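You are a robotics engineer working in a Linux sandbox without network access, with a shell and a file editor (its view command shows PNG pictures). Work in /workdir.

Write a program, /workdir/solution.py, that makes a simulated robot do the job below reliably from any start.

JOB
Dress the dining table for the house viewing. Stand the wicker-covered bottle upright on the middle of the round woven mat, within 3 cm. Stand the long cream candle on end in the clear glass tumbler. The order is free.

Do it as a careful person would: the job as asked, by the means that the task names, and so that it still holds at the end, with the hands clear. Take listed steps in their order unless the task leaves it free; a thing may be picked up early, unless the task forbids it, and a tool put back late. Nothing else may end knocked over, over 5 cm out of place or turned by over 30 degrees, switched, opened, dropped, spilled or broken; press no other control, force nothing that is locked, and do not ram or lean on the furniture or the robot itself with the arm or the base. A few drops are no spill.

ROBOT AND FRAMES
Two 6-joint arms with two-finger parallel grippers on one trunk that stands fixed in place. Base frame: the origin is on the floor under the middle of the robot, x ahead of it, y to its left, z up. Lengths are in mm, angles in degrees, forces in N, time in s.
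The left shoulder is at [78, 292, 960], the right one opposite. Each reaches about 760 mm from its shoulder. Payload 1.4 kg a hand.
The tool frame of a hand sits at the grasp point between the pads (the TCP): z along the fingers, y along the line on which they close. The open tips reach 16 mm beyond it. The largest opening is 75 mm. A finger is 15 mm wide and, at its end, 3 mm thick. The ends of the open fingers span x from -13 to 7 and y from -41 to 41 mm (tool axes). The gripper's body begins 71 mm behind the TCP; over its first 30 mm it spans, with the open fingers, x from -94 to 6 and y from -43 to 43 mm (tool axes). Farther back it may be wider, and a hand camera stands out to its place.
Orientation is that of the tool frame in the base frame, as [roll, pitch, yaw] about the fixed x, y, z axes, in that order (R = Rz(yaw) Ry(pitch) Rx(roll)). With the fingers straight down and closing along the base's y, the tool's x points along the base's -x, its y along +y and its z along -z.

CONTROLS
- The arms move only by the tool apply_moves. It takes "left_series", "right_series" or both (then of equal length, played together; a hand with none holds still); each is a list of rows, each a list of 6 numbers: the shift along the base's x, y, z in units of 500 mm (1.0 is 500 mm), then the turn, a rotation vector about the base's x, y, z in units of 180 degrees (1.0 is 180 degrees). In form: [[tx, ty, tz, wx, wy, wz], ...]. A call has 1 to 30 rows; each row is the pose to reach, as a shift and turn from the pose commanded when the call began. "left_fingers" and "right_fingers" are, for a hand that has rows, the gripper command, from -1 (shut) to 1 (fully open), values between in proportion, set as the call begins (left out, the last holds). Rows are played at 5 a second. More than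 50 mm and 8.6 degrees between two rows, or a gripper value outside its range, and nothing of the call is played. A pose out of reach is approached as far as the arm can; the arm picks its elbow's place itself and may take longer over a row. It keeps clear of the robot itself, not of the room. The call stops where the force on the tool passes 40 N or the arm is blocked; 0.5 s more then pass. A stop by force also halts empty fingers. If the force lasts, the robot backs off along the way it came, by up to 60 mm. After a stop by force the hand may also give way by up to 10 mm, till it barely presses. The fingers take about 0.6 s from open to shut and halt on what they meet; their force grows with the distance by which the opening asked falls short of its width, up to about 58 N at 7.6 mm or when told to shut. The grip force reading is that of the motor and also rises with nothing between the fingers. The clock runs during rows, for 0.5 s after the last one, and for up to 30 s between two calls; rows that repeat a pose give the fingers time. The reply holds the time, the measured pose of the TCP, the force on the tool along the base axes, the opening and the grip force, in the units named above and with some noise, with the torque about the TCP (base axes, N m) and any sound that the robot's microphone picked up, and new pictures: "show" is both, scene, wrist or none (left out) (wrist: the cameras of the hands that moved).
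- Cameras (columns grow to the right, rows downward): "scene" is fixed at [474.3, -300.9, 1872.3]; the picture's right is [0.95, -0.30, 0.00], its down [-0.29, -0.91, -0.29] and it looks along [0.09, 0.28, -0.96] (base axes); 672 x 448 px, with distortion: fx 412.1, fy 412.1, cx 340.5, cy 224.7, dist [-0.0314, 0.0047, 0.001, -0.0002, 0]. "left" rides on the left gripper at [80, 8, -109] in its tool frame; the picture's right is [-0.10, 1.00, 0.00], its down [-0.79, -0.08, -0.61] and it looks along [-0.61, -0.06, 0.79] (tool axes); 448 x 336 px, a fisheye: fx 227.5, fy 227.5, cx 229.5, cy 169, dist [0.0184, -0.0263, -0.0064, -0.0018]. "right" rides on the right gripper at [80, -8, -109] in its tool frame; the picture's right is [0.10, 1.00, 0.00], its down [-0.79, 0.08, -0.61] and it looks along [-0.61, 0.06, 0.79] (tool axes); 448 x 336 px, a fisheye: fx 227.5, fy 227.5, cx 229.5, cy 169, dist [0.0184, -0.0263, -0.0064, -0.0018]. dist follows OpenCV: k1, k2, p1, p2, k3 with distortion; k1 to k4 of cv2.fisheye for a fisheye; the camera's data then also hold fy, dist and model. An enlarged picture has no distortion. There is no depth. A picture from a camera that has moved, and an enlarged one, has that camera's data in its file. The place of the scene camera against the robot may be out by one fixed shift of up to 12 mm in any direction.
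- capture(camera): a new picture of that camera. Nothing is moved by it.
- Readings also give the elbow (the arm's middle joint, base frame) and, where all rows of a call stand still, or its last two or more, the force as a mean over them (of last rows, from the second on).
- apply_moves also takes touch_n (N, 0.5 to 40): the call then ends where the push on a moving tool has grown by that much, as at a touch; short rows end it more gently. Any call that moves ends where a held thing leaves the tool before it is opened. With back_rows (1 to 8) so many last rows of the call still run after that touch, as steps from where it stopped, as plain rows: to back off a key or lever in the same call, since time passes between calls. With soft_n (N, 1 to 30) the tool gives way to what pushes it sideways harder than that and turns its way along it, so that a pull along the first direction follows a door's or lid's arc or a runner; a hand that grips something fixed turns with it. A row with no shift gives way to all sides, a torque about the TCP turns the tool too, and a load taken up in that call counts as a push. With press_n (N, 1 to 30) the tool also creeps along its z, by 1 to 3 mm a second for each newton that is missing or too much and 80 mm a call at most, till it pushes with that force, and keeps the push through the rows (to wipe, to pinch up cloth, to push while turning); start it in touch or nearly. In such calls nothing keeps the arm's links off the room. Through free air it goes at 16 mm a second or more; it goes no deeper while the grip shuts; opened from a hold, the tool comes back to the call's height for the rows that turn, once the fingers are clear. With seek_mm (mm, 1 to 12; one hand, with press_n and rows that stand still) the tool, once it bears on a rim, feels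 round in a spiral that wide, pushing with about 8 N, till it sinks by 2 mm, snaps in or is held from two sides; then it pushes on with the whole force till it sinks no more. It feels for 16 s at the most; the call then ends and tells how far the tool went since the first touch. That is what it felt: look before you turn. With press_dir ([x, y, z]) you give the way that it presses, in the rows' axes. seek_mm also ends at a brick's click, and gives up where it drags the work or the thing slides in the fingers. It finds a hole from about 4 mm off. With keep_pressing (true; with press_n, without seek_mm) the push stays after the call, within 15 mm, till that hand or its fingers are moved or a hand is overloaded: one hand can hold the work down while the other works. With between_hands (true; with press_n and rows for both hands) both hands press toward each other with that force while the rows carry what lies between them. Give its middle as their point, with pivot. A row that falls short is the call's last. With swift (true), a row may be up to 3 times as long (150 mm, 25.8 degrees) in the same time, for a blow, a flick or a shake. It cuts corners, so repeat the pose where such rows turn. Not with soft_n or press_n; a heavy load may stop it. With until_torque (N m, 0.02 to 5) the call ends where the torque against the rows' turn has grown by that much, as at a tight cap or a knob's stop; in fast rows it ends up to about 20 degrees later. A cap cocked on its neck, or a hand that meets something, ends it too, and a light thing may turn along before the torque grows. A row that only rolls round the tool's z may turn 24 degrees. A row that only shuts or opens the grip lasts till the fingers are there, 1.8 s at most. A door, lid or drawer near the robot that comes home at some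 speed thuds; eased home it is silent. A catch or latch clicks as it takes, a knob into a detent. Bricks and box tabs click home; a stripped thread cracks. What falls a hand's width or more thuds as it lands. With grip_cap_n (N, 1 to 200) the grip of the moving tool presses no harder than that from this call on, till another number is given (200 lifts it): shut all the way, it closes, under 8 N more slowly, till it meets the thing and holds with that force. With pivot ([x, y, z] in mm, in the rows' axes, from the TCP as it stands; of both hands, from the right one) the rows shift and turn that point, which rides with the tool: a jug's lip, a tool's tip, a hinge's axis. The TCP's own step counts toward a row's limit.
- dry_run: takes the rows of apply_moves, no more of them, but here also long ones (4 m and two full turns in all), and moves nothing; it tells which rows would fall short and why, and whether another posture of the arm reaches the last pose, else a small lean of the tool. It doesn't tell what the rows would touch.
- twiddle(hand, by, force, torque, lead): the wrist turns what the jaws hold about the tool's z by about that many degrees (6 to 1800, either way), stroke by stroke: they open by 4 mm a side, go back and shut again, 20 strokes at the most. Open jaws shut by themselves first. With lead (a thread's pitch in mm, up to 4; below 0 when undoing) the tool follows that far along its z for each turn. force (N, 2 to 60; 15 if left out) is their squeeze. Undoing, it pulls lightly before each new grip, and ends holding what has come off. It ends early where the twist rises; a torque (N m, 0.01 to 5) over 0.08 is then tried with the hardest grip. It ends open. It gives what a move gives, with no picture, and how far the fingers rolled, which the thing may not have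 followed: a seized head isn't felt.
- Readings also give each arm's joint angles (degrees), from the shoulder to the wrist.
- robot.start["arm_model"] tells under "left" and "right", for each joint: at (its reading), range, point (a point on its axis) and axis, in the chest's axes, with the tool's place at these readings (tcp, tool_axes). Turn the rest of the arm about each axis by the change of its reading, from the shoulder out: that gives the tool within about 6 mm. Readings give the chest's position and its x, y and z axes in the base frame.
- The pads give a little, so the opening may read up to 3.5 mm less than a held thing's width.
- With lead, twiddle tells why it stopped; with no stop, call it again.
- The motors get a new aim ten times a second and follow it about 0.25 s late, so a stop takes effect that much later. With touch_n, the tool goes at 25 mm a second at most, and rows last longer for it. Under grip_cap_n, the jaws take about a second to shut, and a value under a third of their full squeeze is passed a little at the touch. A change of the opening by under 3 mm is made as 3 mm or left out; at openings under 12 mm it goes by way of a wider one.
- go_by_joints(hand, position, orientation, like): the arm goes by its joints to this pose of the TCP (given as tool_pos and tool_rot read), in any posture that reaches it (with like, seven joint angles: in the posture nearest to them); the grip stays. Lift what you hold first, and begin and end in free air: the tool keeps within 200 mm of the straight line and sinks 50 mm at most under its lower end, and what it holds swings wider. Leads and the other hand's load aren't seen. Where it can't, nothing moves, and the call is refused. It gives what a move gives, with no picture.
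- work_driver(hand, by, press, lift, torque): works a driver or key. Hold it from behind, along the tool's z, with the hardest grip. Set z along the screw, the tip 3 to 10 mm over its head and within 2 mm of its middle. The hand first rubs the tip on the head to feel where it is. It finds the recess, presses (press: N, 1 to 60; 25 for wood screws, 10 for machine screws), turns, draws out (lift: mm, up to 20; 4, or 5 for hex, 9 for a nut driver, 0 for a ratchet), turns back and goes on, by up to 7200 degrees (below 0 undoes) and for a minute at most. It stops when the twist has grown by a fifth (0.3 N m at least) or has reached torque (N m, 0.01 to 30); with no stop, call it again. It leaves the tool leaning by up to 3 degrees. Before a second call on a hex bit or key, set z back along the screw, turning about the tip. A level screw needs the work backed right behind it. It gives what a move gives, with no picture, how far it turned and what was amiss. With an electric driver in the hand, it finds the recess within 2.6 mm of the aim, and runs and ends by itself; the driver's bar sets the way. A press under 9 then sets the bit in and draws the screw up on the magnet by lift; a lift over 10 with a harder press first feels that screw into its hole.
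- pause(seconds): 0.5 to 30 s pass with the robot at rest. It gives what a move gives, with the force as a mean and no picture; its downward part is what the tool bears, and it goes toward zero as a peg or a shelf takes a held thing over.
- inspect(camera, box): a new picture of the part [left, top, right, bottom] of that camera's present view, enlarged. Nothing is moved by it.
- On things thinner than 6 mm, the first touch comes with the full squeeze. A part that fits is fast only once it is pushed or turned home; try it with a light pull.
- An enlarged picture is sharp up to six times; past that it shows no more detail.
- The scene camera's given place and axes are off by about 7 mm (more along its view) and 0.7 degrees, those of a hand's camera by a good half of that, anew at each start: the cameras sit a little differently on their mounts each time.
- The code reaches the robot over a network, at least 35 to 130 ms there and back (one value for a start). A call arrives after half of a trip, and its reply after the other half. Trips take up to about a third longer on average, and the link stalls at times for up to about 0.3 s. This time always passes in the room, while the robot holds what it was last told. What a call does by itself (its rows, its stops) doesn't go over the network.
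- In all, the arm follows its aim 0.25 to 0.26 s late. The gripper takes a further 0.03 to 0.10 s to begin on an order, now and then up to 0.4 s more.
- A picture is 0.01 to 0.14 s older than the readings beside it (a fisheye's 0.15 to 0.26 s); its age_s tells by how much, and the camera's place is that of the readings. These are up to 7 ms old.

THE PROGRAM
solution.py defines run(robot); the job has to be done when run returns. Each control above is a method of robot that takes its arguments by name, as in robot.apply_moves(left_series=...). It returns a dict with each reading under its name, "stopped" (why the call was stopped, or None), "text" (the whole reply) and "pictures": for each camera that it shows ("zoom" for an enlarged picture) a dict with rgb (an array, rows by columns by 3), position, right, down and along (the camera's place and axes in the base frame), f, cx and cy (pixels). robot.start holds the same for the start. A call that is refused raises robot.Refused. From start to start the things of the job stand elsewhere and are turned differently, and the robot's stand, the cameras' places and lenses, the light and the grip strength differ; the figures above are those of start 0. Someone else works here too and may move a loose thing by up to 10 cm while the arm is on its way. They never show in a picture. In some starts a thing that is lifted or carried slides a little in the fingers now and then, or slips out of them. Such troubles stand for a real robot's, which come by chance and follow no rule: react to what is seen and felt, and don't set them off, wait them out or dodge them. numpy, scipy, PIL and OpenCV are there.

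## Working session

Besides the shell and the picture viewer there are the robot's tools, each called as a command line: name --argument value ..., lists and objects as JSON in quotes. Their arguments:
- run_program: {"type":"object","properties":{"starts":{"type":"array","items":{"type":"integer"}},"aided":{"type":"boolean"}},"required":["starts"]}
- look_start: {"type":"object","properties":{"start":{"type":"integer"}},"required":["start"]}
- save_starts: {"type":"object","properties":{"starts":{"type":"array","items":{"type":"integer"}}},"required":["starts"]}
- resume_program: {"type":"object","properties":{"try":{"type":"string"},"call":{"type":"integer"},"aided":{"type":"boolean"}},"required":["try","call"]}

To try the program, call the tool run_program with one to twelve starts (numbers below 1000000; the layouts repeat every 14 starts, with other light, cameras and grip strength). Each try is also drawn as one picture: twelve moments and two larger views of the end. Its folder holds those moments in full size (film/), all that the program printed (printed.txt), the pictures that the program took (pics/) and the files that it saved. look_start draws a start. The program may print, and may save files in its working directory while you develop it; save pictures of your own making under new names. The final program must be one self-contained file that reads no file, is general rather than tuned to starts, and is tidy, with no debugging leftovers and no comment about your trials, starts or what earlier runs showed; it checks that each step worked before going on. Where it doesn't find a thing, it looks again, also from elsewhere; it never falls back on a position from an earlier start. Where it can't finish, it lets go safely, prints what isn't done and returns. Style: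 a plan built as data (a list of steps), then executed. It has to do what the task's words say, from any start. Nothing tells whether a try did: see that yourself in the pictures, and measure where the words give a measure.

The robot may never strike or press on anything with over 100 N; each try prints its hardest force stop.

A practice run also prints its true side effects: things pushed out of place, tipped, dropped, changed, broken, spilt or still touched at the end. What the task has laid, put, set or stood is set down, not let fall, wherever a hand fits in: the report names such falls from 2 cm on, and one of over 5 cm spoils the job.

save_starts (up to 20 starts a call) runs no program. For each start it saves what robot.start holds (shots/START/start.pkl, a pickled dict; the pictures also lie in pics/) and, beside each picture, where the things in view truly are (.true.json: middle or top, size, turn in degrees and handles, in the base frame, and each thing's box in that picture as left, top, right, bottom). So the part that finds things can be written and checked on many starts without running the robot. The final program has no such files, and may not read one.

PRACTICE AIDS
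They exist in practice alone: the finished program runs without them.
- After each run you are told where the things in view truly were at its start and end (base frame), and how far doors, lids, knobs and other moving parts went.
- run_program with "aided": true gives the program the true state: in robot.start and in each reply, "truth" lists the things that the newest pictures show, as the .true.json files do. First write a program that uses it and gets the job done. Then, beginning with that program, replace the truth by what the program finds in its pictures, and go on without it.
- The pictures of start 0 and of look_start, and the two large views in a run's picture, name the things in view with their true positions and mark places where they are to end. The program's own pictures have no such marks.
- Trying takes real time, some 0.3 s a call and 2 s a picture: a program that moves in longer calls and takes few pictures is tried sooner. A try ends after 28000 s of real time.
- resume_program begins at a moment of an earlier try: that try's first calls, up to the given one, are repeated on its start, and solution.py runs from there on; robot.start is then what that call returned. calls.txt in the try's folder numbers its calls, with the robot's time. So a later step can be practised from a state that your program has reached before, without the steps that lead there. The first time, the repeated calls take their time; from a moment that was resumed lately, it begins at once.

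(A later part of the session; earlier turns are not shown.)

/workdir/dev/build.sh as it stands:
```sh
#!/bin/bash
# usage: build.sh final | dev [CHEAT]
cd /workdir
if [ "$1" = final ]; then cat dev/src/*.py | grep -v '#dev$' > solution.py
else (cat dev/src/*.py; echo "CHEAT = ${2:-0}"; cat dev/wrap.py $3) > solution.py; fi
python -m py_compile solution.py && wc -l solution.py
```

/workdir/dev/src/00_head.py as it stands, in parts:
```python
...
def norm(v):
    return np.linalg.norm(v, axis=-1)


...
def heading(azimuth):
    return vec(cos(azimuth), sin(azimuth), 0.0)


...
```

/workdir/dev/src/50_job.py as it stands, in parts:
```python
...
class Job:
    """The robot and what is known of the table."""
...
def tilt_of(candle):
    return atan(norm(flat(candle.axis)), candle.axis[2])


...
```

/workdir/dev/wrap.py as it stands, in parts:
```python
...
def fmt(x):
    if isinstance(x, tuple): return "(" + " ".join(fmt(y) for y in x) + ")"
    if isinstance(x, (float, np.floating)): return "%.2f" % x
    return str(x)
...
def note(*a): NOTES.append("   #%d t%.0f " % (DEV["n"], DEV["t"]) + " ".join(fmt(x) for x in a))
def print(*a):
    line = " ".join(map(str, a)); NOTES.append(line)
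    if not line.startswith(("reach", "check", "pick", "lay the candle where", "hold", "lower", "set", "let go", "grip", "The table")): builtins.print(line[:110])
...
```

```bash
cd /workdir; cat dev/src/50_job.py
```

```text
# ---------------------------------------------------------------- knowing where things are

PARKED = np.array([0.0, -45.0, 112.0, 68.0, 90.0, 0.0])
SWUNG_OUT = PARKED - [45.0, 0.0, 0.0, 0.0, 0.0, 0.0]
LOOKOUTS = [(0.0, 230.0), (45.0, 260.0), (0.0, 380.0)]  # inward swing and reach of a hand that looks down
LOOKOUT_Z = 1120.0


def drum(base, radius, heights):
    return np.concatenate([base + height * UP + radius * heading(np.arange(0.0, 360.0, 45.0)) for height in heights])


def around_candle(candle):
    return np.vstack([drum(candle.foot + end * candle.axis, 30.0, (0.0,)) for end in (0.0, CANDLE_LENGTH)])


def gap_to(candle, point):
    """The level distance from a point to the lying candle's axis."""
    along = np.clip(dot(point - candle.foot, candle.axis), 0.0, CANDLE_LENGTH)
    return norm(flat(candle.foot + along * candle.axis - point))


def on_end(candle):
    return candle.axis[2] > 0.5


# How a thing is guessed at and fitted, what to enlarge, and the least quality of a fit that counts.
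Finder = namedtuple("Finder", "guess fit extent sure")
FINDERS = {
    "mat": Finder(guess_mats, fit_mat, None, 0.3),
    "bottle": Finder(guess_bottles, fit_bottle, lambda base: drum(base, 105.0, (100.0, BOTTLE_HEIGHT)), 0.5),
    "tumbler": Finder(guess_tumblers, fit_tumbler, lambda rim: drum(rim, 70.0, (0.0,)), 0.48),
    "candle": Finder(guess_candles, fit_lying_candle, around_candle, 0.6),
}
Hold = namedtuple("Hold", "arm grip tries")


class Job:
    """The robot and what is known of the table."""

    def __init__(self, robot):
        self.robot, self.readings = robot, robot.start
        self.arms = [Arm(self, side) for side in ("left", "right")]
        self.overview = View(robot.start["pictures"]["scene"])
        self.places = {"bottle": Bottle(guess_bottles(self.overview)[0], 0.0)}
        self.doubted = []
        self.offset = np.zeros(3)  # from a place in the scene camera's terms to the same in the working arm's
        self.hold = None  # on the candle

    def look(self):
        return View(self.robot.capture(camera="scene")["pictures"]["scene"])

    def zoom(self, view, points):
        picture = self.robot.inspect(camera=view.camera, box=view.box(points))["pictures"]["zoom"]
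        return View(picture, view.camera, view.error)

    def outlooks(self):
        """Ever more views of the table: past the parked arms, with the arms swung out, and from the hands."""
        for stance in (PARKED, SWUNG_OUT):
            for arm in self.arms:
                self.park(arm, stance)
            self.overview = self.look()
            yield self.overview
        for arm, (swing, reach) in product(self.arms, LOOKOUTS):
            if not self.holds(arm):
                azimuth = arm.chain.sign * swing
                position = flat(arm.chain.base) + reach * heading(azimuth) + LOOKOUT_Z * UP
                self.park(arm, arm.chain.joints(position, aim(azimuth, 80.0)))
                yield arm.look()

    def spot_candle_in(self, rim, view):
        """The candle that stands or leans in the tumbler, or None."""
        floor = flat(rim) + TUMBLER_FLOOR_Z * UP
        closer = self.zoom(view, np.vstack([drum(floor, 45.0, (0.0,)), drum(floor, 120.0, (205.0,))]))
        candle, quality = fit_upright_candle(closer, floor, 12.0)
        note("in tumbler", flat(candle.foot - floor), np.degrees(candle.axis[:2]), quality)  #dev
        return candle if quality > 0.58 and norm(candle.foot - floor) < TUMBLER_RADIUS - 4.0 else None

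    def spot(self, name, view, found):
        """Where a camera sees a thing, or None."""
        rim = found.get("tumbler") if name == "candle" else None
        standing = None if rim is None else self.spot_candle_in(rim, view)
        if standing:
            return standing
        finder = FINDERS[name]
        for guess in finder.guess(view):
            place, quality = finder.fit(self.zoom(view, finder.extent(guess)) if finder.extent else view, guess)
            note("spot", name, place, quality)  #dev
            if quality > finder.sure and (rim is None or gap_to(place, rim) > TUMBLER_RADIUS - 8.0):
                return raised(name, place, found.get("mat"), view.position)
        return None

    def survey(self):
        """Find all things anew, and park the arms."""
        wanted, found = [name for name in FINDERS if not (name == "candle" and self.hold)], {}
        for view in self.outlooks():
            for name in wanted:
                place = found[name] if name in found else self.spot(name, view, found)
                if place is not None:
                    found[name] = self.places[name] = place
            if len(found) == len(wanted):
                break
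        for arm in self.arms:
            self.park(arm)
        self.places = found

    def place(self, name):
        if name not in self.places:
            raise Trouble(f"the {name} is not to be seen")
        return self.places[name]

    def posts(self, bottle=True):
        """What stands on the table, as posts for the arms to keep clear of."""
        posts = []
        if bottle and "bottle" in self.places:
            base = self.places["bottle"].base
            posts += [(*base[:2], radius, base[2] + height) for radius, height in BOTTLE_POSTS]
        if "tumbler" in self.places:
            posts.append((*self.places["tumbler"][:2], TUMBLER_RADIUS + 3, TUMBLER_RIM_Z))
        if "candle" in self.places and on_end(self.places["candle"]):
            foot, axis = self.places["candle"]
            posts += [(*(foot + s * axis)[:2], 15.0, (foot + s * axis)[2] + 10) for s in (130.0, 180.0, CANDLE_LENGTH)]
        return posts

    def holds(self, arm):
        return self.hold is not None and self.hold.arm is arm

    def park(self, arm, stance=PARKED):
        """Bring an arm to a stance, if it can be done in three goes."""
        for _ in range(3):
            if abs(arm.q - stance).max() > 6:
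                attempt(arm.travel, stance, self.posts(), candle_balls(self.hold.grip) if self.holds(arm) else ())

    def doubt(self, name, place):
        """A thing that is not met where it was seen may have been moved: look and plan anew, once for each place."""
        if all(norm(place - other) > 15 for other in self.doubted):
            self.doubted.append(place)
            raise Trouble(f"the {name} may have been moved")


def raised(name, place, mat, eye):
    """The finders take things to rest on the table: put those that are on the mat higher up their line of sight."""
    if mat is None or name not in ("bottle", "candle"):
        return place
    seen = place[0] + (BOTTLE_HEIGHT * UP if name == "bottle" else place.axis * CANDLE_LENGTH / 2)
    if norm(flat(seen - mat)) > MAT_RADIUS:
        return place
    return type(place)(place[0] + (seen - eye) * (MAT_Z - TABLE_Z) / (seen - eye)[2], place[1])


# ---------------------------------------------------------------- the candle's steps

def roll_for(job, arm, grip, candle):
    return ease_lying(arm.chain, grip, candle, [(*(post[:2] + job.offset[:2]), *post[2:]) for post in job.posts()])[1]


def sight_lying_candle(job, arm, guess, whole):
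    candle, quality = fit_near_candle(arm.look(), guess, whole)
    note("near candle", candle.foot + 120 * candle.axis, azimuth_of(candle.axis), quality)  #dev
    if quality < 0.4:
        raise Trouble("the hand camera does not see the candle")
    return candle


def check_tumbler(job):
    """Before the hand works low beside it: is the tumbler still where it was seen?"""
    rim = job.place("tumbler")
    seen, quality = fit_tumbler(job.zoom(job.look(), drum(rim, 70.0, (0.0,))), rim)
    note("check rim", seen - rim, quality)  #dev
    if quality < FINDERS["tumbler"].sure:
        job.doubt("tumbler", rim)


def check_candle_held(job, arm):
    if not 9.0 < arm.opening < 25.0:
        job.hold = None
        raise Trouble("the candle is not in the fingers")


def pick_up_candle(job, arm, grip):
    """Come down on the lying candle, led by the hand camera, till the fingertips touch; then grip and lift."""
    expected, posts = job.place("candle"), job.posts()
    job.offset = np.zeros(3)
    pose = viewing_pose(arm.chain, grip, expected, roll_for(job, arm, grip, expected), posts)
    arm.travel(arm.chain.joints(*pose), posts, opening=FULL_OPENING)
    candle = sight_lying_candle(job, arm, expected, whole=True)
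    off = flat(candle.foot - expected.foot + (candle.axis - expected.axis) * CANDLE_LENGTH / 2)
    if norm(off) > 40:
        job.doubt("candle", expected.foot)
    check_tumbler(job)
    job.offset = off
    roll = roll_for(job, arm, grip, candle)
    note("roll", roll, "offset", off)  #dev
    arm.travel(arm.chain.joints(*lying_pose(grip, candle, roll, PICK_RISE)), posts, opening=CANDLE_OPENING, pace=20.0)
    for rise in (55.0, 50.0):
        candle = sight_lying_candle(job, arm, candle, whole=False)
        arm.reach(*lying_pose(grip, candle, roll, rise), within=3.0)
    way = way_down(candle, roll)
    arm.sink(25.0, 75.0, way)
    if roll:
        arm.rest(4, opening=30.0)
        arm.sink(0.0, 40.0, way)
    note("touch", arm.position, dot(arm.position - candle.foot, candle.axis))  #dev
    arm.rest(opening=0.0)
    check_candle_held(job, arm)
    job.hold = Hold(arm, grip, tries=0)
    arm.shift(-PICK_RISE * way, pace=12.0)
    check_candle_held(job, arm)


def lay_candle(job, arm, grip, spot):
    """Lay the held candle down, and let it come to rest between the fingers before they leave."""
    spot = spot._replace(foot=spot.foot + job.offset)
    roll = roll_for(job, arm, grip, spot)
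    way = way_down(spot, roll)
    arm.travel(arm.chain.joints(*lying_pose(grip, spot, roll, 55.0)), job.posts(), candle_balls(grip), pace=25.0)
    check_candle_held(job, arm)
    arm.reach(*lying_pose(grip, spot, roll, 55.0), within=5.0, rounds=1)
    arm.sink(22.0, 90.0, way)
    note("touch", arm.position, roll)  #dev
    job.hold = None
    arm.rest(8, opening=arm.opening + 7.0)
    arm.rest(opening=CANDLE_OPENING - 12.0)
    arm.shift(-PICK_RISE * way, pace=12.0)


def carry_candle(job, arm, grip):
    job.hold = job.hold._replace(tries=job.hold.tries + 1)
    rim = job.place("tumbler") + job.offset
    azimuth = choose_sides(arm.chain, np.array([grip]), rim, job.overview.position + job.offset, job.posts())[0][0]
    note("azimuth", azimuth)  #dev
    position, axes = standing_pose(grip, rim, azimuth)
    arm.travel(arm.chain.joints(position + PLACE_RISE * UP, axes), job.posts(), candle_balls(grip), pace=25.0)
    check_candle_held(job, arm)


def sight_held_candle(job, arm, foot_z):
    """The upright candle in the hand, and the way from its foot to the tumbler's middle."""
    view, rim = job.look(), job.place("tumbler")
    gripped = flat(arm.position + 9.0 * unit(flat(arm.axes[:, 2])))
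    guess = gripped - job.offset + foot_z * UP
    closer = job.zoom(view, np.vstack([drum(guess, 60.0, (0.0, CANDLE_LENGTH)), drum(rim, 55.0, (0.0,))]))
    seen, quality = fit_tumbler(closer, rim)
    note("rim", seen - rim, quality)  #dev
    if quality < FINDERS["tumbler"].sure:
        raise Trouble("the tumbler is not seen under the candle")
    rim = job.places["tumbler"] = seen
    candle, quality = fit_upright_candle(closer, guess, 4.5)
    note("held candle", flat(rim - candle.foot), np.degrees(candle.axis[:2]), quality, "foot z", foot_z)  #dev
    if quality < 0.45:
        raise Trouble("the held candle is not to be seen")
    job.offset = gripped - flat(candle.foot + job.hold.grip.along * candle.axis)
    return candle, flat(rim - candle.foot)


def righted(arm, grip, candle, way):
    """The tool pose at which the held candle is plumb, or 7 degrees nearer to it, with its foot moved along the way."""
    upright = turn(np.cross(candle.axis, UP), min(tilt_of(candle), 7.0))
    return arm.position + way + grip.along * (upright @ candle.axis - candle.axis), upright @ arm.axes


def tilt_of(candle):
    return atan(norm(flat(candle.axis)), candle.axis[2])


def lower_candle(job, arm, grip):
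    """Lower the candle plumb onto the tumbler's floor; a touch on the rim tells how high its foot is."""
    drop = grip.along + 5.0  # from the TCP to the foot, with the hand's droop
    for _ in range(3):
        for _ in range(4):
            candle, way = sight_held_candle(job, arm, arm.position[2] - drop)
            if norm(way) < 5.0 and tilt_of(candle) < 2.0:
                break
            arm.reach(*righted(arm, grip, candle, way))
        arm.sink(20.0, PLACE_RISE + 60.0)
        note("touch", arm.position, arm.position[2] - drop)  #dev
        check_candle_held(job, arm)
        if arm.position[2] - drop < (TUMBLER_RIM_Z + TUMBLER_FLOOR_Z) / 2:
            return
        drop = arm.position[2] - TUMBLER_RIM_Z
        arm.shift(45.0 * UP, pace=10.0)
    raise Trouble("the candle does not go into the tumbler")


def right_candle(job, arm, grip):
    """Check that the candle stands inside the tumbler, and tilt it about its foot till it is plumb."""
    for good_enough in (1.2, 1.5, 1.8, 2.2, 3.0, 5.0):
        candle, way = sight_held_candle(job, arm, TUMBLER_FLOOR_Z)
        if norm(way) > TUMBLER_RADIUS:
            raise Trouble("the candle stands beside the tumbler")
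        if norm(way) > 21.0:
            position, axes = righted(arm, grip, candle, way)
            arm.shift(25.0 * UP, pace=10.0)
            arm.reach(position + 22.0 * UP, axes)
            arm.sink(15.0, 60.0)
        elif tilt_of(candle) > good_enough:
            arm.reach(*righted(arm, grip, candle, 0.0), within=1.6)
        else:
            return
        check_candle_held(job, arm)
    raise Trouble("the candle does not stand plumb")


def release_candle(job, arm):
    job.hold = None
    job.places["candle"] = Candle(flat(job.place("tumbler")) + TUMBLER_FLOOR_Z * UP, UP)
    arm.rest(8, opening=arm.opening + 8.0)
    arm.rest(opening=CANDLE_OPENING)
    arm.draw_back(-RETREAT * unit(flat(arm.axes[:, 2])))


def standing_steps(arm, grip):
    return [Step("hold the candle upright over the tumbler", carry_candle, (arm, grip)),
            Step("lower the candle into the tumbler", lower_candle, (arm, grip)),
            Step("set the candle plumb", right_candle, (arm, grip)),
            Step("let go of the candle", release_candle, (arm,))]


def plan_candle(job):
    """Stand the candle up directly, or first lay it so that it can be; no steps if it stands in the tumbler."""
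    if not job.hold and on_end(job.place("candle")):
        return []
    rim, posts, eye = job.place("tumbler"), job.posts(), job.overview.position
    arm = job.hold.arm if job.hold else min(job.arms, key=lambda arm: norm(rim - arm.chain.base))
    standing = choose_sides(arm.chain, STANDING_GRIPS, rim, eye, posts)[1]
    if standing.max() < 0:
        raise Trouble("the tumbler is out of reach")
    if job.hold:
        grips, taking, steps = np.array([job.hold.grip]), np.array([EASY]), []
        if job.hold.tries < 2 and choose_sides(arm.chain, grips, rim, eye, posts)[1][0] > 5:
            return standing_steps(arm, job.hold.grip)
    else:
        rooms = np.minimum(standing, ease_lying(arm.chain, as_grip(STANDING_GRIPS), job.place("candle"), posts)[0])
        grip = as_grip(STANDING_GRIPS[np.argmax(rooms)])
        direct = [Step("pick the candle up", pick_up_candle, (arm, grip)), *standing_steps(arm, grip)]
        note("direct", grip, rooms.max())  #dev
        if rooms.max() >= min(EASY, standing.max()):
            return direct
        grips, taking = LAYING_GRIPS, ease_lying(arm.chain, as_grip(LAYING_GRIPS), job.place("candle"), posts)[0]
    spots, room = free_spots(arm.chain, job.places, table_room(job.overview, job.place("mat")))
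    handy = STANDING_GRIPS[standing >= min(EASY + 6, standing.max())]
    relaying = choose_relaying(arm.chain, grips, taking, spots, room, handy, posts)
    if not relaying:
        if job.hold or rooms.max() < 0:
            raise Trouble("the candle cannot be brought within reach")
        return direct
    grip, spot = relaying
    note("relay", grip, spot.foot + 120 * spot.axis, azimuth_of(spot.axis))  #dev
    laying = Step("lay the candle where it can be taken for standing", lay_candle, (arm, grip, spot))
    if job.hold:
        return [laying]
    return [Step("pick the candle up", pick_up_candle, (arm, grip)),
            Step("check the tumbler's place", check_tumbler, ()), laying]


def plan_laying_down(job):
    """Lay a candle that is still in the hand on any free spot."""
    if not job.hold:
        return []
    arm, grip = job.hold.arm, job.hold.grip
    spots, room = free_spots(arm.chain, job.places, table_room(job.overview, job.place("mat")))
    if not len(room):
        raise Trouble("there is no room to lay the candle down")
    best = np.argmax(ease_lying(arm.chain, grip, spots, job.posts())[0] + 0.25 * np.minimum(room, 60.0))
    return [Step("lay the candle down", lay_candle, (arm, grip, Candle(spots.foot[best], spots.axis[best])))]


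# ---------------------------------------------------------------- the bottle's steps

def sight_neck(job, arm, guess, first=False):
    """The bottle's neck as the hand camera sees it; at first sight it may be well nearer or farther than guessed."""
    view, handle = arm.look(), job.place("bottle").handle
    depths = (-80.0, -40.0, 0.0, 40.0, 80.0) if first else (0.0,)
    guesses = [guess_neck(view, guess + depth * unit(guess - view.position)) for depth in depths]
    closer = job.zoom(view, np.vstack([drum(guess, 45.0, (-45.0, 55.0)) for guess in guesses[first:]]))
    neck, quality = best_of(fit_neck(closer, guess, handle, 0.0 if first else 2e-4) for guess in guesses)
    note("neck", neck.point, np.degrees(neck.up[:2]), quality, neck.point - guess)  #dev
    if quality < 0.48:
        raise Trouble("the hand camera does not see the bottle's neck")
    return neck


def reach_for_bottle(job, arm, azimuth):
    """Bring the open fingers round the bottle's neck, led by the hand camera."""
    expected, posts = job.place("bottle").base + NECK_HEIGHT * UP, job.posts()
    arm.travel(arm.chain.joints(*lookout_pose(arm.chain, expected, azimuth, 170, posts)), posts, opening=FULL_OPENING)
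    neck = sight_neck(job, arm, expected, first=True)
    if norm(flat(neck.point - expected)) > 40:
        job.doubt("bottle", expected)
    arm.line(*lookout_pose(arm.chain, neck.point, azimuth, 75, job.posts(bottle=False)), pace=15.0)
    for look in range(5):
        neck = sight_neck(job, arm, neck.point)
        position, axes = neck_pose(neck.point, azimuth, NECK_STANDOFF)
        axes = turn(heading(azimuth), np.clip(atan(dot(neck.up, heading(azimuth - 90.0)), neck.up[2]), -5, 5)) @ axes
        if look > 0 and norm(position - arm.position) < 6.0:
            break
        arm.reach(position, axes)
    position = neck_pose(neck.point, azimuth)[0]
    arm.shift(position - arm.position, pace=8.0)
    arm.reach(position, axes, within=2.5, rounds=1)
    note("at neck", arm.position - position)  #dev


def grip_bottle(job, arm):
    arm.rest(6, opening=0.0)
    note("opening", arm.opening)  #dev
    if not 31.0 < arm.opening < 44.0:
        raise Trouble("the bottle's neck is not in the fingers")


def carry_bottle(job, arm):
    """Take up the weight, carry the bottle low over the table and hand the weight to the mat, all in one move."""
    bottle, mat = job.place("bottle"), job.place("mat")
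    start, axes = arm.position, arm.axes
    way, rise = flat(mat - bottle.base), MAT_Z - bottle.base[2]
    swing = np.clip(wrap(azimuth_of(start + way - arm.chain.base) - azimuth_of(axes[:, 2])), -80.0, 80.0)
    stages = [(5, 0.0, 0.0, 1.0), (3, 0.0, rise + 28.0, 1.0), (12, 1.0, rise + 28.0, 1.0), (4, 1.0, rise - 2.0, 1.0),
              (5, 1.0, rise - 2.0, 0.0), (1, 1.0, rise - 2.0, 0.0)]  # rows; then share of the way, height, load
    poses, before = [], np.zeros(3)
    for rows, *after in stages:
        for share, height, load in np.linspace(before, after, rows + 1)[1:]:
            q = arm.chain.joints(start + share * way + height * UP, turn(UP, share * swing) @ axes)
            poses.append(arm.chain.pose(q + arm.chain.sag(q, load * BOTTLE_WEIGHT)))
        before = after
    lag = arm.commanded[0] - start
    try:
        arm.play([(position + lag * max(0.75 - 0.25 * row, 0.0), axes) for row, (position, axes) in enumerate(poses)])
    finally:
        job.places["bottle"] = bottle._replace(base=bottle.base + flat(arm.position - start))
    note("landed", arm.position - start - way, "heading", azimuth_of(arm.axes[:, 2]), arm.opening)  #dev


def release_bottle(job, arm):
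    arm.rest(opening=FULL_OPENING)
    arm.draw_back(-80.0 * unit(flat(arm.axes[:, 2])))


def plan_bottle(job):
    """Carry the bottle by its neck to the mat's middle; no steps if it stands there."""
    bottle, mat = job.place("bottle"), job.place("mat")
    note("bottle off by", flat(bottle.base - mat))  #dev
    if norm(flat(bottle.base - mat)) < 17.0:
        return []
    candle = job.places.get("candle")
    if candle and not on_end(candle) and gap_to(candle, mat) < BASKET_RADIUS + 30.0:
        raise Trouble("the candle lies where the bottle is to stand")
    posts = job.posts(bottle=False)
    (merit, azimuth), arm = max(((choose_neck_side(arm.chain, bottle, mat, posts), arm) for arm in job.arms),
                                key=lambda option: option[0])
    if merit == -np.inf:
        raise Trouble("the bottle or the mat is out of reach")
    note("bottle side", arm.side, azimuth, "handle", wrap(bottle.handle - azimuth))  #dev
    return [Step("reach for the bottle", reach_for_bottle, (arm, azimuth)),
            Step("grip the bottle's neck", grip_bottle, (arm,)),
            Step("set the bottle on the mat", carry_bottle, (arm,)),
            Step("let go of the bottle", release_bottle, (arm,))]


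# ---------------------------------------------------------------- the plan

Step = namedtuple("Step", "words action arguments")
Goal = namedtuple("Goal", "words planner tries")
GOALS = [Goal("the candle stands in the tumbler", plan_candle, 14),
         Goal("the hands are empty", plan_laying_down, 3),
         Goal("the bottle stands on the middle of the mat", plan_bottle, 10)]


def execute(job, plan):
    for step in plan:
        print(step.words)
        step.action(job, *step.arguments)


def back_off(job):
    """After trouble: lift a held candle clear; let anything else come to rest, let it go and draw back."""
    for arm in job.arms:
        if abs(arm.q - PARKED).max() > 6:
            arm.rest(3)
            if job.holds(arm):
                attempt(check_candle_held, job, arm)
            if job.holds(arm):
                level = abs(dot(arm.axes @ unit(np.diff(candle_balls(job.hold.grip)[:2, :3], axis=0))[0], UP)) < 0.5
                clear = TABLE_Z + PICK_RISE if level else TUMBLER_FLOOR_Z + PLACE_RISE + job.hold.grip.along
                arm.draw_back(max(clear - arm.position[2], 0.0) * UP)
            else:
                arm.rest(opening=max(arm.opening + 35.0, CANDLE_OPENING))
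                arm.draw_back(-RETREAT * arm.axes[:, 2])


def run(robot):
    job = Job(robot)
    tries = {goal: goal.tries for goal in GOALS}
    while True:
        job.survey()
        undone = []
        for goal in GOALS:
            try:
                plan = goal.planner(job)
            except Trouble as trouble:
                print("trouble:", trouble)
                plan = None
            if plan == []:
                continue
            undone.append(goal.words)
            if tries[goal] > 0:
                tries[goal] -= 1 if plan else 4
                if plan and not attempt(execute, job, plan):
                    attempt(back_off, job)
                break
        else:
            print("Not done: " + "; ".join(undone) if undone else "The table is dressed.")
            return
```

```bash
cd /workdir; ls runs | tail -30; ls runs/034* | head -30; cat dev/wrap.py; cat dev/x_fake.py
```

```text
032_start126
032_start127
032_start128
032_start129
032_start130
032_start131
032_start132
032_start133
032_start134
032_start135
033_start134
033_start136
033_start137
033_start138
033_start139
033_start140
033_start141
033_start142
034_start134
034_start138
034_start139
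034_start142
034_start143
034_start144
034_start145
034_start146
034_start147
034_start148
034_start149
034_start150
runs/034_start134:
calls.txt
film
film.png
log.pkl
notes.txt
pics
printed.txt
solution.py
trace.pkl

runs/034_start138:
calls.txt
film
film.png
log.pkl
notes.txt
pics
printed.txt
solution.py
trace.pkl

runs/034_start139:
calls.txt
film
film.png
log.pkl
notes.txt
pics
printed.txt

# ================= development wrapper
import pickle, time
np.set_printoptions(suppress=True, linewidth=200, precision=1)
DEV = {"truth": {}, "n": 0, "log": [], "t": 0, "last": {}, "trace": []}
def fmt(x):
    if isinstance(x, tuple): return "(" + " ".join(fmt(y) for y in x) + ")"
    if isinstance(x, (float, np.floating)): return "%.2f" % x
    return str(x)
import builtins
NOTES = []
def note(*a): NOTES.append("   #%d t%.0f " % (DEV["n"], DEV["t"]) + " ".join(fmt(x) for x in a))
def print(*a):
    line = " ".join(map(str, a)); NOTES.append(line)
    if not line.startswith(("reach", "check", "pick", "lay the candle where", "hold", "lower", "set", "let go", "grip", "The table")): builtins.print(line[:110])
def T(name):
    return next((t for k, t in DEV["truth"].items() if name in k), None)
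class Spy:
    def __init__(s, robot):
        s.robot, s.Refused, s.start = robot, robot.Refused, robot.start; s.see(robot.start); s.shown = {}
    def see(s, r):
        DEV["t"] = r.get("time", DEV["t"])
        for t in r.get("truth") or []: DEV["truth"][t["name"]] = t
    def __getattr__(s, name):
        def call(**k):
            r = getattr(s.robot, name)(**k); DEV["n"] += 1; s.see(r)
            if r.get("stopped"): note("STOPPED", r["stopped"][:150])
            if name == "capture" and k["camera"] == "scene":
                for key in ("candle", "demi", "tumbler", "seagrass", "stopper"):
                    t = T(key)
                    if t:
                        now = (*t["centre"], t["yaw"] * (abs(t["tilt"]) < 80), t["tilt"])
                        if key not in s.shown or np.abs(np.subtract(now, s.shown[key])).max() > 1.5:
                            s.shown[key] = now; note("      TRUE", key, t["centre"], t["yaw"], t["tilt"], t["foot_top_z"])
            if name == "apply_moves": DEV["last"] = {k: v for k, v in r.items() if k not in ("pictures", "truth", "text")}
            return r
        return call
def logged(name):
    inner = globals()[name]
    def outer(view, *a):
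        out = inner(view, *a)
        DEV["fits"].append((name, DEV["n"], view.picture, plain(a), plain(out), dict(DEV["truth"]), DEV["last"]))
        return out
    globals()[name] = outer
def plain(x): return tuple(plain(y) for y in x) if isinstance(x, tuple) else x
_View = View
class View(_View):
    def __init__(s, picture, *a): super().__init__(picture, *a); s.picture = dict(picture, position=s.position)
DEV["fits"] = []
for _name in ("fit_upright_candle", "fit_near_candle", "fit_neck", "fit_tumbler"): logged(_name)
_Arm = Arm
class Arm(_Arm):
    def play(s, poses, opening=None):
        try: super().play(poses, opening)
        finally: DEV["trace"].append((DEV["n"], s.side, poses[-1][0], poses[-1][1], s.position, s.axes, s.q, s.opening, s.read("ft_force")))
if CHEAT >= 1 and CHEAT <= 2: GOALS = GOALS[2:]
if CHEAT == 3: GOALS = GOALS[:2]
_Job = Job
class Job(_Job):
    def __init__(s, robot): DEV["job"] = s; super().__init__(robot)
_run = run
def run(robot):
    try: _run(Spy(robot))
    finally: 
        for f in DEV["fits"]:
            if isinstance(f[2]["rgb"], np.ndarray) and f[2]["rgb"].ndim == 3: f[2]["rgb"] = cv2.imencode(".png", f[2]["rgb"])[1].tobytes()
        open("notes.txt", "w").write("\n".join(NOTES) + "\n")
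        pickle.dump(DEV["trace"], open("trace.pkl", "wb"))
        pickle.dump(DEV["fits"], open("log.pkl", "wb"))
# the believed place of things is shifted after a survey, as if they had been moved
_survey = Job.survey
FAKED = set()
def survey(job):
    _survey(job)
    rng = np.random.default_rng(int(abs(job.robot.start["left_tool_pos"][0]) * 1000 + abs(job.robot.start["right_tool_pos"][1]) * 10) + len(FAKED))
    standing = "candle" in job.places and on_end(job.places["candle"])
    for name in (("bottle", "mat") if standing else ("candle", "tumbler")):
        if name in FAKED or name not in job.places: continue
        if name == "tumbler" and not job.hold and plan_candle(job)[-1].words.startswith("lay"): continue
        FAKED.add(name)
        d = heading(rng.uniform(0, 360)) * rng.uniform(40, 100)
        p = job.places[name]
        job.places[name] = type(p)(p[0] + d, p[1]) if isinstance(p, tuple) else p + d
        builtins.print("FAKE", name, d.round()); note("FAKE", name, d)
        break
Job.survey = survey
```

```bash
cd /workdir; cut -c1-200 runs/034_start148/notes.txt; echo; cat runs/034_start148/printed.txt
```

```text
   #3 t6       TRUE candle [422.0, 403.0, 761.0] 177.00 0 [750.0, 772.0]
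   #3 t6       TRUE demi [499.0, -290.0, 883.0] -90.00 0 [750.0, 1016.0]
   #3 t6       TRUE tumbler [479.0, 510.0, 796.0] -86.00 0 [750.0, 842.0]
   #3 t6       TRUE seagrass [491.0, 8.0, 759.0] -91.00 0 [756.0, 762.0]
   #3 t6       TRUE stopper [500.0, -290.0, 1014.0] -90.00 0 [1000.0, 1028.0]
   #3 t6 spot mat [490.  -15.5 762. ] 0.65
   #4 t6 spot bottle ([ 499.5 -320.7  750. ] 186.00) 0.76
   #5 t6 spot tumbler [476.1 501.5 842. ] 0.95
   #6 t6 in tumbler [  42.7 -116.2    0. ] [-26.4   6.3] 0.43
   #7 t6 spot candle ([531.  386.5 760. ] [-1.  0.  0.]) 0.92
   #7 t6 direct (135.00 -1.00 31.00) 21.12
pick the candle up
   #9 t14 fingers [-1.1  1.9 -1.5] 0.69
   #9 t14 near candle [407.6 402.6 760.3] 178.96 0.88
   #11 t14 check rim [0.  1.1 0. ] 0.96
   #11 t14 roll 0.00 offset [-3.5 10.8  0. ]
   #13 t17 fingers [-1.5  2.  -1.3] 0.86
   #13 t17 near candle [408.2 401.9 761. ] 178.55 0.70
   #15 t19 fingers [-2.   1.5  0.2] 0.90
   #15 t19 near candle [409.2 402.  758.1] 178.58 0.71
   #26 t29 lags [ 4.  3.  3.  3.  3.  2.  3.  3.  7. 11.]
   #27 t30 touch [394.5 401.9 763. ] 134.65
hold the candle upright over the tumbler
   #29 t34 azimuth -37.76
lower the candle into the tumbler
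   #31 t41       TRUE candle [466.0, 511.0, 1010.0] 178.00 92 [888.0, 1131.0]
   #32 t41 rim [0.5 0.8 0. ] 0.87
   #32 t41 held candle [ 6.2 -1.2 -0. ] [-3.  -0.6] 0.89 foot z 897.50
   #35 t46       TRUE candle [477.0, 514.0, 1010.0] 87.00 91 [889.0, 1131.0]
   #36 t46 rim [-0.6 -1.2  0. ] 0.88
   #36 t46 held candle [ 1.3 -3.2 -0. ] [0.7 0.4] 0.88 foot z 897.90
   #67 t75 lags [ 5.  4.  4.  4.  5.  4.  4.  4.  5.  4.  4.  4.  5.  5.  5.  4.  4.  5.  5.  5.  5.  4.  4.  4.  4.  3.  4.  4.  5.  9. 12.]
   #68 t76 touch [481.3 517.4 910. ] 770.00
set the candle plumb
   #69 t76       TRUE candle [481.0, 514.0, 882.0] 135.00 91 [762.0, 1003.0]
   #70 t76 rim [-1.   0.8  0. ] 0.96
   #70 t76 held candle [-3.7 -2.7  0. ] [ 0.1 -0. ] 0.93 foot z 762.00
let go of the candle
   #75 t91 spot mat [489.8 -15.3 762. ] 0.65
   #76 t91 spot bottle ([ 499.5 -320.9  750. ] 186.00) 0.77
   #77 t91 spot tumbler [475.3 502.  842. ] 1.00
   #78 t91 in tumbler [3.7 2.4 0. ] [-0.6  0.3] 0.92
   #78 t91 bottle off by [   9.7 -305.5   -0. ]
   #78 t91 bottle side right 1.28 handle -175.28
reach for the bottle
   #80 t97 fingers [-2.5  5.4  1.4] 0.72
   #81 t97 neck [ 483.8 -293.7 1030.8] [-2.4  3. ] 0.81 [-15.6  27.1  48.8]
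   #83 t101 fingers [-2.3  4.8  1.2] 0.76
   #84 t101 neck [ 485.4 -288.9 1027.6] [-3.   1.4] 0.80 [ 1.6  4.8 -3.2]
   #86 t104 fingers [-3.1  4.8  2.9] 0.74
   #87 t104 neck [ 492.1 -288.1 1023.9] [-7.4  1.3] 0.86 [ 6.6  0.8 -3.7]
   #89 t105 fingers [-2.6  4.8  1.4] 0.75
   #90 t105 neck [ 484.  -289.6 1020.2] [-5.3  0.9] 0.87 [-8.1 -1.5 -3.7]
   #93 t108 fingers [-2.6  5.   1.5] 0.76
   #94 t108 neck [ 481.3 -291.3 1021. ] [-4.3  1. ] 0.85 [-2.7 -1.7  0.7]
   #96 t111 at neck [1.2 0.4 0.9]
grip the bottle's neck
   #97 t114 opening 36.90
set the bottle on the mat
   #98 t120 landed [-1.8 -0.6 19.3] heading 38.15 34.80
let go of the bottle
   #102 t128       TRUE demi [470.0, 8.0, 895.0] -59.00 0 [762.0, 1028.0]
   #102 t128       TRUE stopper [470.0, 9.0, 1027.0] -59.00 0 [1012.0, 1041.0]
   #102 t128 spot mat [490.7 -13.  762. ] 0.63
   #103 t128 spot bottle ([465.9 -17.7 750. ] 219.00) 0.82
   #104 t128 spot tumbler [475.4 501.9 842. ] 1.00
   #105 t128 in tumbler [3.6 2.4 0. ] [-0.7  0.4] 0.92
   #105 t128 bottle off by [-22.4   0.8   0. ]
   #105 t128 bottle side right 35.18 handle -176.18
reach for the bottle
   #107 t134 fingers [-2.4  5.2  1.8] 0.77
   #108 t134 neck [ 453.6   20.2 1046. ] [-4.  -1.6] 0.65 [-14.7  32.4  52. ]
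   #110 t139 fingers [-1.9  5.2  0.6] 0.79
   #111 t139 neck [ 453.7   21.  1034.9] [-6.2 -6.2] 0.76 [  0.2   0.9 -11.1]
   #113 t141 fingers [-1.8  5.1 -0.6] 0.81
   #114 t141 neck [ 457.8   22.  1031.6] [-7.9 -6.7] 0.79 [ 4.1  1.  -3.4]
   #118 t145 fingers [-1.9  4.9  0.5] 0.79
   #119 t145 neck [ 458.7   20.7 1031.1] [-8.3 -6.9] 0.80 [ 0.9 -1.3 -0.4]
   #121 t148 at neck [ 0.4 -0.   0.4]
grip the bottle's neck
   #122 t150 opening 38.20
set the bottle on the mat
   #123 t157 landed [-2.6  1.2  0.4] heading 37.77 38.20
let go of the bottle
   #127 t165       TRUE demi [483.0, 10.0, 895.0] -57.00 0 [762.0, 1028.0]
   #127 t165       TRUE stopper [484.0, 10.0, 1027.0] -57.00 0 [1012.0, 1041.0]
   #127 t165 spot mat [491.1 -13.5 762. ] 0.64
   #128 t165 spot bottle ([480.  -15.8 750. ] 216.00) 0.82
   #129 t165 spot tumbler [475.3 502.  842. ] 1.00
   #130 t165 in tumbler [3.6 2.4 0. ] [-0.6  0.4] 0.91
   #130 t165 bottle off by [-8.8  3.1  0. ]
The table is dressed.
```

```bash
cd /workdir; cat > dev/x_blind.py <<'EOF'
# the scene camera is made blind to one thing in the first survey; the first sighting of the held candle is spoiled
_spot = Job.spot
BLIND = {"n": 0, "rim": 0}
_survey2 = Job.survey
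def survey(job):
    BLIND["n"] += 1
    _survey2(job)
Job.survey = survey
def key(job): return int(abs(job.robot.start["left_tool_pos"][0]) * 10 + abs(job.robot.start["right_tool_pos"][1]) * 10)
def spot(job, name, view, found):
    blind = ("bottle", "candle", "tumbler", "mat")[key(job) % 4]
    if BLIND["n"] == 1 and name == blind and view.camera == "scene":
        return None
    place = _spot(job, name, view, found)
    if view.camera != "scene": builtins.print("HAND", view.camera, name, fmt(place)); note("HAND", view.camera, name, place)
    return place
Job.spot = spot
_sight = sight_held_candle
def sight_held_candle(job, arm, foot_z):
    candle, way = _sight(job, arm, foot_z)
    if foot_z > 850 and BLIND["rim"] < 2:
        way = way + heading(key(job) * 37.0) * 36.0
        if norm(way) < 5 and tilt_of(candle) < 2: BLIND["rim"] = 2; builtins.print("RIM TEST"); note("RIM TEST")
    return candle, way
EOF
dev/build.sh dev 0 dev/x_blind.py
```

```text
1593 solution.py
```

run_program --starts '[151,152,153,154,155,156,157,158]' --aided true

```text
start 151: the program ran to its end; ended at 256 s after 207 calls; force stops 0; side effects: none; picture: runs/035_start151/film.png
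truly, at the start (base frame, mm): wicker demijohn middle [599.0, -340.0, 883.0], turned -90.0 degrees; round seagrass mat middle [591.0, -42.0, 759.0], turned -91.0 degrees; dinner candle middle [474.0, 343.0, 761.0], turned -1.0 degrees; tumbler middle [504.0, 460.0, 796.0], turned -6.0 degrees; green stopper middle [600.0, -340.0, 1014.0], turned -90.0 degrees; padded stool middle [165.0, -625.0, 331.0], turned -98.0 degrees
truly, at the end (base frame, mm): wicker demijohn middle [582.0, -50.0, 895.0], turned -68.0 degrees; round seagrass mat middle [593.0, -41.0, 759.0], turned -91.0 degrees; dinner candle middle [511.0, 460.0, 882.0], turned -134.0 degrees; tumbler middle [504.0, 460.0, 796.0], turned -6.0 degrees; green stopper middle [583.0, -49.0, 1027.0], turned -68.0 degrees
trouble: a pose is out of the left arm's reach
trouble: a pose is out of the left arm's reach
trouble: a pose is out of the left arm's reach
HAND left candle ([295.7 329.2 760. ] [ 1. -0.  0.])
trouble: the candle may have been moved
trouble: the tumbler may have been moved
RIM TEST

start 152: the program ran to its end; ended at 207 s after 174 calls; force stops 0; side effects: none; picture: runs/035_start152/film.png
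truly, at the start (base frame, mm): wicker demijohn middle [418.0, -350.0, 883.0], turned 98.0 degrees; round seagrass mat middle [491.0, -42.0, 759.0], turned -91.0 degrees; dinner candle middle [448.0, 293.0, 761.0], turned -3.0 degrees; tumbler middle [375.0, 449.0, 796.0], turned -81.0 degrees; green stopper middle [417.0, -350.0, 1014.0], turned 98.0 degrees; woven place mat middle [498.0, -25.0, 752.0], its own corners [[359.0, -253.0, 753.0], [636.0, -234.0, 753.0], [640.0, 196.0, 753.0], [332.0, 169.0, 753.0]], 94% lying open
truly, at the end (base frame, mm): wicker demijohn middle [484.0, -44.0, 895.0], turned 110.0 degrees; round seagrass mat middle [491.0, -42.0, 759.0], turned -91.0 degrees; dinner candle middle [379.0, 447.0, 882.0], turned 172.0 degrees; tumbler middle [375.0, 449.0, 796.0], turned -80.0 degrees; green stopper middle [483.0, -44.0, 1027.0], turned 110.0 degrees
trouble: a pose is out of the left arm's reach
trouble: a pose is out of the left arm's reach
trouble: a pose is out of the left arm's reach
HAND left candle ([293.5 275.6 760. ] [ 1.  -0.1  0. ])
RIM TEST

start 153: the program ran to its end; ended at 181 s after 152 calls; force stops 0; side effects: none; picture: runs/035_start153/film.png
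truly, at the start (base frame, mm): wicker demijohn middle [452.0, -325.0, 883.0], turned -63.0 degrees; round seagrass mat middle [460.0, 70.0, 759.0], turned 179.0 degrees; dinner candle middle [386.0, 319.0, 761.0], turned -25.0 degrees; tumbler middle [505.0, 493.0, 796.0], turned -79.0 degrees; green stopper middle [453.0, -325.0, 1014.0], turned -63.0 degrees; woven place mat middle [547.0, 26.0, 752.0], its own corners [[402.0, -203.0, 753.0], [701.0, -183.0, 753.0], [694.0, 242.0, 753.0], [376.0, 228.0, 753.0]], 100% lying open
truly, at the end (base frame, mm): wicker demijohn middle [452.0, 61.0, 895.0], turned 38.0 degrees; round seagrass mat middle [461.0, 71.0, 759.0], turned 179.0 degrees; dinner candle middle [510.0, 496.0, 882.0], turned 160.0 degrees; tumbler middle [505.0, 493.0, 796.0], turned -79.0 degrees; green stopper middle [452.0, 62.0, 1026.0], turned 38.0 degrees
trouble: a pose is out of the left arm's reach
trouble: a pose is out of the left arm's reach
trouble: a pose is out of the left arm's reach
HAND left mat None
trouble: a pose is out of the left arm's reach
trouble: a pose is out of the left arm's reach
trouble: a pose is out of the left arm's reach
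HAND left mat None
HAND left mat None
trouble: a pose is out of the right arm's reach
trouble: a pose is out of the right arm's reach
trouble: a pose is out of the right arm's reach
HAND right mat None
trouble: a pose is out of the right arm's reach
trouble: a pose is out of the right arm's reach
trouble: a pose is out of the right arm's reach
HAND right mat None
HAND right mat None
RIM TEST

start 154: the program ran to its end; ended at 278 s after 219 calls; force stops 0; side effects: none; picture: runs/035_start154/film.png
truly, at the start (base frame, mm): wicker demijohn middle [649.0, -340.0, 883.0], turned -90.0 degrees; round seagrass mat middle [607.0, -44.0, 759.0], turned -90.0 degrees; dinner candle middle [643.0, 356.0, 761.0], turned 73.0 degrees; tumbler middle [515.0, 302.0, 796.0], turned 102.0 degrees; green stopper middle [650.0, -340.0, 1014.0], turned -90.0 degrees; woven place mat middle [631.0, -11.0, 753.0], its own corners [[483.0, -226.0, 753.0], [788.0, -226.0, 753.0], [769.0, 205.0, 753.0], [463.0, 187.0, 753.0]], 97% lying open
truly, at the end (base frame, mm): wicker demijohn middle [603.0, -41.0, 895.0], turned -72.0 degrees; round seagrass mat middle [606.0, -44.0, 759.0], turned -90.0 degrees; dinner candle middle [522.0, 306.0, 882.0], turned 141.0 degrees; tumbler middle [515.0, 302.0, 796.0], turned 103.0 degrees
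trouble: a pose is out of the left arm's reach
trouble: a pose is out of the left arm's reach
trouble: a pose is out of the left arm's reach
HAND left mat None
trouble: a pose is out of the left arm's reach
trouble: a pose is out of the left arm's reach
trouble: a pose is out of the left arm's reach
HAND left mat None
HAND left mat None
trouble: a pose is out of the right arm's reach
trouble: a pose is out of the right arm's reach
trouble: a pose is out of the right arm's reach
HAND right mat None
trouble: a pose is out of the right arm's reach
trouble: a pose is out of the right arm's reach
trouble: a pose is out of the right arm's reach
HAND right mat None
HAND right mat None
trouble: the mat is not to be seen
trouble: the tumbler may have been moved
RIM TEST
trouble: the tumbler is not seen under the candle

start 155: the program ran to its end; ended at 270 s after 210 calls; force stops 0; side effects: none; picture: runs/035_start155/film.png
truly, at the start (base frame, mm): wicker demijohn middle [412.0, -342.0, 883.0], turned -93.0 degrees; round seagrass mat middle [541.0, 8.0, 759.0], turned -91.0 degrees; dinner candle middle [567.0, 296.0, 761.0], turned -11.0 degrees; tumbler middle [516.0, 511.0, 796.0], turned -173.0 degrees; green stopper middle [413.0, -342.0, 1014.0], turned -93.0 degrees; woven place mat middle [549.0, 26.0, 752.0], its own corners [[409.0, -202.0, 753.0], [690.0, -183.0, 753.0], [691.0, 246.0, 753.0], [382.0, 218.0, 753.0]], 93% lying open
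truly, at the end (base frame, mm): wicker demijohn middle [534.0, -3.0, 895.0], turned -69.0 degrees; round seagrass mat middle [539.0, 6.0, 759.0], turned -90.0 degrees; dinner candle middle [522.0, 515.0, 882.0], turned -179.0 degrees; tumbler middle [516.0, 511.0, 796.0], turned -173.0 degrees; green stopper middle [535.0, -2.0, 1027.0], turned -69.0 degrees
trouble: a pose is out of the left arm's reach
trouble: a pose is out of the left arm's reach
trouble: a pose is out of the left arm's reach
HAND left tumbler [504.3 491.3 842. ]
trouble: the tumbler may have been moved
RIM TEST

start 156: the program ran to its end; ended at 224 s after 191 calls; force stops 0; side effects: none; picture: runs/035_start156/film.png
truly, at the start (base frame, mm): wicker demijohn middle [499.0, -290.0, 883.0], turned -90.0 degrees; round seagrass mat middle [443.0, 8.0, 759.0], turned 175.0 degrees; dinner candle middle [529.0, 364.0, 761.0], turned 12.0 degrees; tumbler middle [383.0, 483.0, 796.0], turned -120.0 degrees; green stopper middle [500.0, -290.0, 1014.0], turned -90.0 degrees; woven place mat middle [495.0, 35.0, 752.0], its own corners [[350.0, -176.0, 753.0], [649.0, -179.0, 753.0], [633.0, 249.0, 753.0], [328.0, 220.0, 753.0]], 94% lying open
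truly, at the end (base frame, mm): wicker demijohn middle [432.0, 6.0, 895.0], turned -59.0 degrees; round seagrass mat middle [443.0, 9.0, 759.0], turned 175.0 degrees; dinner candle middle [385.0, 484.0, 882.0], turned 152.0 degrees; tumbler middle [383.0, 483.0, 796.0], turned -120.0 degrees; green stopper middle [433.0, 6.0, 1026.0], turned -59.0 degrees
trouble: a pose is out of the left arm's reach
trouble: a pose is out of the left arm's reach
trouble: a pose is out of the left arm's reach
HAND left mat None
trouble: a pose is out of the left arm's reach
trouble: a pose is out of the left arm's reach
trouble: a pose is out of the left arm's reach
HAND left mat None
HAND left mat None
trouble: a pose is out of the right arm's reach
trouble: a pose is out of the right arm's reach
trouble: a pose is out of the right arm's reach
HAND right mat None
trouble: a pose is out of the right arm's reach
trouble: a pose is out of the right arm's reach
trouble: a pose is out of the right arm's reach
HAND right mat None
HAND right mat None
trouble: the mat is not to be seen
RIM TEST

start 157: the program ran to its end; ended at 222 s after 202 calls; force stops 0; side effects: none; picture: runs/035_start157/film.png
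truly, at the start (base frame, mm): wicker demijohn middle [451.0, -340.0, 883.0], turned 44.0 degrees; round seagrass mat middle [541.0, 8.0, 759.0], turned -91.0 degrees; dinner candle middle [565.0, 324.0, 761.0], turned 14.0 degrees; tumbler middle [496.0, 496.0, 796.0], turned 169.0 degrees; green stopper middle [450.0, -339.0, 1014.0], turned 44.0 degrees; padded stool middle [115.0, -575.0, 331.0], turned -98.0 degrees; woven place mat middle [549.0, 26.0, 752.0], its own corners [[409.0, -202.0, 753.0], [690.0, -183.0, 753.0], [691.0, 246.0, 753.0], [382.0, 218.0, 753.0]], 93% lying open
truly, at the end (base frame, mm): wicker demijohn middle [539.0, 8.0, 895.0], turned 97.0 degrees; round seagrass mat middle [541.0, 8.0, 759.0], turned -91.0 degrees; dinner candle middle [496.0, 497.0, 882.0], turned 160.0 degrees; tumbler middle [496.0, 496.0, 796.0], turned 169.0 degrees; green stopper middle [538.0, 8.0, 1027.0], turned 97.0 degrees
trouble: a pose is out of the left arm's reach
trouble: a pose is out of the left arm's reach
trouble: a pose is out of the left arm's reach
HAND left bottle None
trouble: a pose is out of the left arm's reach
trouble: a pose is out of the left arm's reach
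trouble: a pose is out of the left arm's reach
HAND left bottle None
HAND left bottle None
trouble: a pose is out of the right arm's reach
trouble: a pose is out of the right arm's reach
trouble: a pose is out of the right arm's reach
HAND right bottle ([ 434.4 -344.9  750. ] 117.00)
RIM TEST
trouble: the tumbler is not seen under the candle

start 158: the program ran to its end; ended at 213 s after 202 calls; force stops 0; side effects: none; picture: runs/035_start158/film.png
truly, at the start (base frame, mm): wicker demijohn middle [434.0, -386.0, 883.0], turned 46.0 degrees; round seagrass mat middle [541.0, -42.0, 759.0], turned -91.0 degrees; dinner candle middle [489.0, 251.0, 761.0], turned 12.0 degrees; tumbler middle [488.0, 373.0, 796.0], turned -148.0 degrees; green stopper middle [433.0, -385.0, 1014.0], turned 46.0 degrees; padded stool middle [115.0, -625.0, 331.0], turned -98.0 degrees; woven place mat middle [549.0, -24.0, 752.0], its own corners [[409.0, -252.0, 753.0], [690.0, -233.0, 753.0], [691.0, 196.0, 753.0], [382.0, 168.0, 753.0]], 93% lying open
truly, at the end (base frame, mm): wicker demijohn middle [541.0, -37.0, 895.0], turned 104.0 degrees; round seagrass mat middle [541.0, -42.0, 759.0], turned -91.0 degrees; dinner candle middle [493.0, 376.0, 882.0], turned 148.0 degrees; tumbler middle [488.0, 373.0, 796.0], turned -148.0 degrees; green stopper middle [540.0, -37.0, 1027.0], turned 104.0 degrees
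trouble: a pose is out of the left arm's reach
trouble: a pose is out of the left arm's reach
trouble: a pose is out of the left arm's reach
HAND left bottle None
trouble: a pose is out of the left arm's reach
trouble: a pose is out of the left arm's reach
trouble: a pose is out of the left arm's reach
HAND left bottle None
HAND left bottle None
trouble: a pose is out of the right arm's reach
trouble: a pose is out of the right arm's reach
trouble: a pose is out of the right arm's reach
HAND right bottle None
trouble: a pose is out of the right arm's reach
trouble: a pose is out of the right arm's reach
trouble: a pose is out of the right arm's reach
HAND right bottle None
HAND right bottle None
RIM TEST
```

```bash
cd /workdir; cat runs/035_start153/calls.txt | head -30; ls runs/035_start153/pics | head -30; cat dev/montage.py; cat dev/lg.py
```

```text
1 3.1 s apply_moves
2 5.7 s apply_moves
3 5.8 s capture
4 5.9 s inspect
5 6.5 s inspect
6 6.6 s inspect
7 9.4 s inspect
8 12.1 s apply_moves
9 14.5 s apply_moves
10 14.6 s capture
11 14.7 s capture
12 15.1 s capture
13 15.5 s capture
14 15.9 s capture
15 16.3 s capture
16 16.7 s capture
17 19.5 s apply_moves
18 22.0 s apply_moves
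19 25.1 s apply_moves
20 25.1 s capture
21 26.1 s capture
22 26.2 s inspect
23 28.3 s apply_moves
24 28.4 s capture
25 30.2 s apply_moves
26 31.2 s apply_moves
27 31.2 s capture
28 32.5 s apply_moves
29 34.1 s apply_moves
30 34.9 s apply_moves
000_left.json
000_left.png
000_right.json
000_right.png
000_scene.json
000_scene.png
004_scene.json
004_scene.png
005_zoom.json
005_zoom.png
006_zoom.json
006_zoom.png
007_zoom.json
007_zoom.png
008_zoom.json
008_zoom.png
012_scene.json
012_scene.png
013_left.json
013_left.png
014_left.json
014_left.png
015_left.json
015_left.png
016_right.json
016_right.png
017_right.json
017_right.png
018_right.json
018_right.png
import sys, cv2, numpy as np
def montage(ims, cols):
    h=max(i.shape[0] for i in ims); w=max(i.shape[1] for i in ims)
    rows=(len(ims)+cols-1)//cols
    M=np.zeros((rows*h,cols*w,3),np.uint8)
    for k,i in enumerate(ims):
        r,c=divmod(k,cols); M[r*h:r*h+i.shape[0],c*w:c*w+i.shape[1]]=i
    return M
if __name__=='__main__':
    out=sys.argv[1]; cols=int(sys.argv[2])
    ims=[]
    for f in sys.argv[3:]:
        i=cv2.imread(f); cv2.putText(i,f[-34:],(4,14),0,0.45,(0,255,255),1); ims.append(i)
    cv2.imwrite(out,montage(ims,cols))
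import sys,pickle,json,time,glob
sys.path.insert(0,'/workdir/dev')
for _f in sorted(glob.glob('/workdir/dev/src/[0-4]*.py')): exec(open(_f).read())
from montage import montage
np.set_printoptions(suppress=True,linewidth=200,precision=1)
def fits(pattern,name):
    for d in sorted(glob.glob('/workdir/runs/'+pattern)):
        try: L=pickle.load(open(d+'/log.pkl','rb'))
        except Exception: continue
        for f in L:
            if f[0]==name:
                p=dict(f[2]); 
                if isinstance(p['rgb'],bytes): p['rgb']=cv2.imdecode(np.frombuffer(p['rgb'],np.uint8),1)
                T=f[5]
                yield d.split('/')[-1]+'#%d'%f[1],View(p),f[3],f[4],(lambda n,T=T:next((t for k,t in T.items() if n in k),None)),f[6]
def overlay(v,P,centre,S,size=(400,400),label=''):
    c=v.project(centre); im=cv2.warpAffine(v.rgb[:,:,::-1].copy(),np.array([[S,0,size[0]/2-S*c[0]],[0,S,size[1]/2-S*c[1]]]),size,flags=cv2.INTER_CUBIC)
    for p in (v.project(P)-c)*S+np.array(size)/2:
        if np.isfinite(p).all() and abs(p).max()<5000: cv2.circle(im,(int(p[0]*16),int(p[1]*16)),16,(0,0,255),-1,cv2.LINE_AA,4)
    cv2.putText(im,label,(3,12),0,0.42,(0,255,255),1); return im
```

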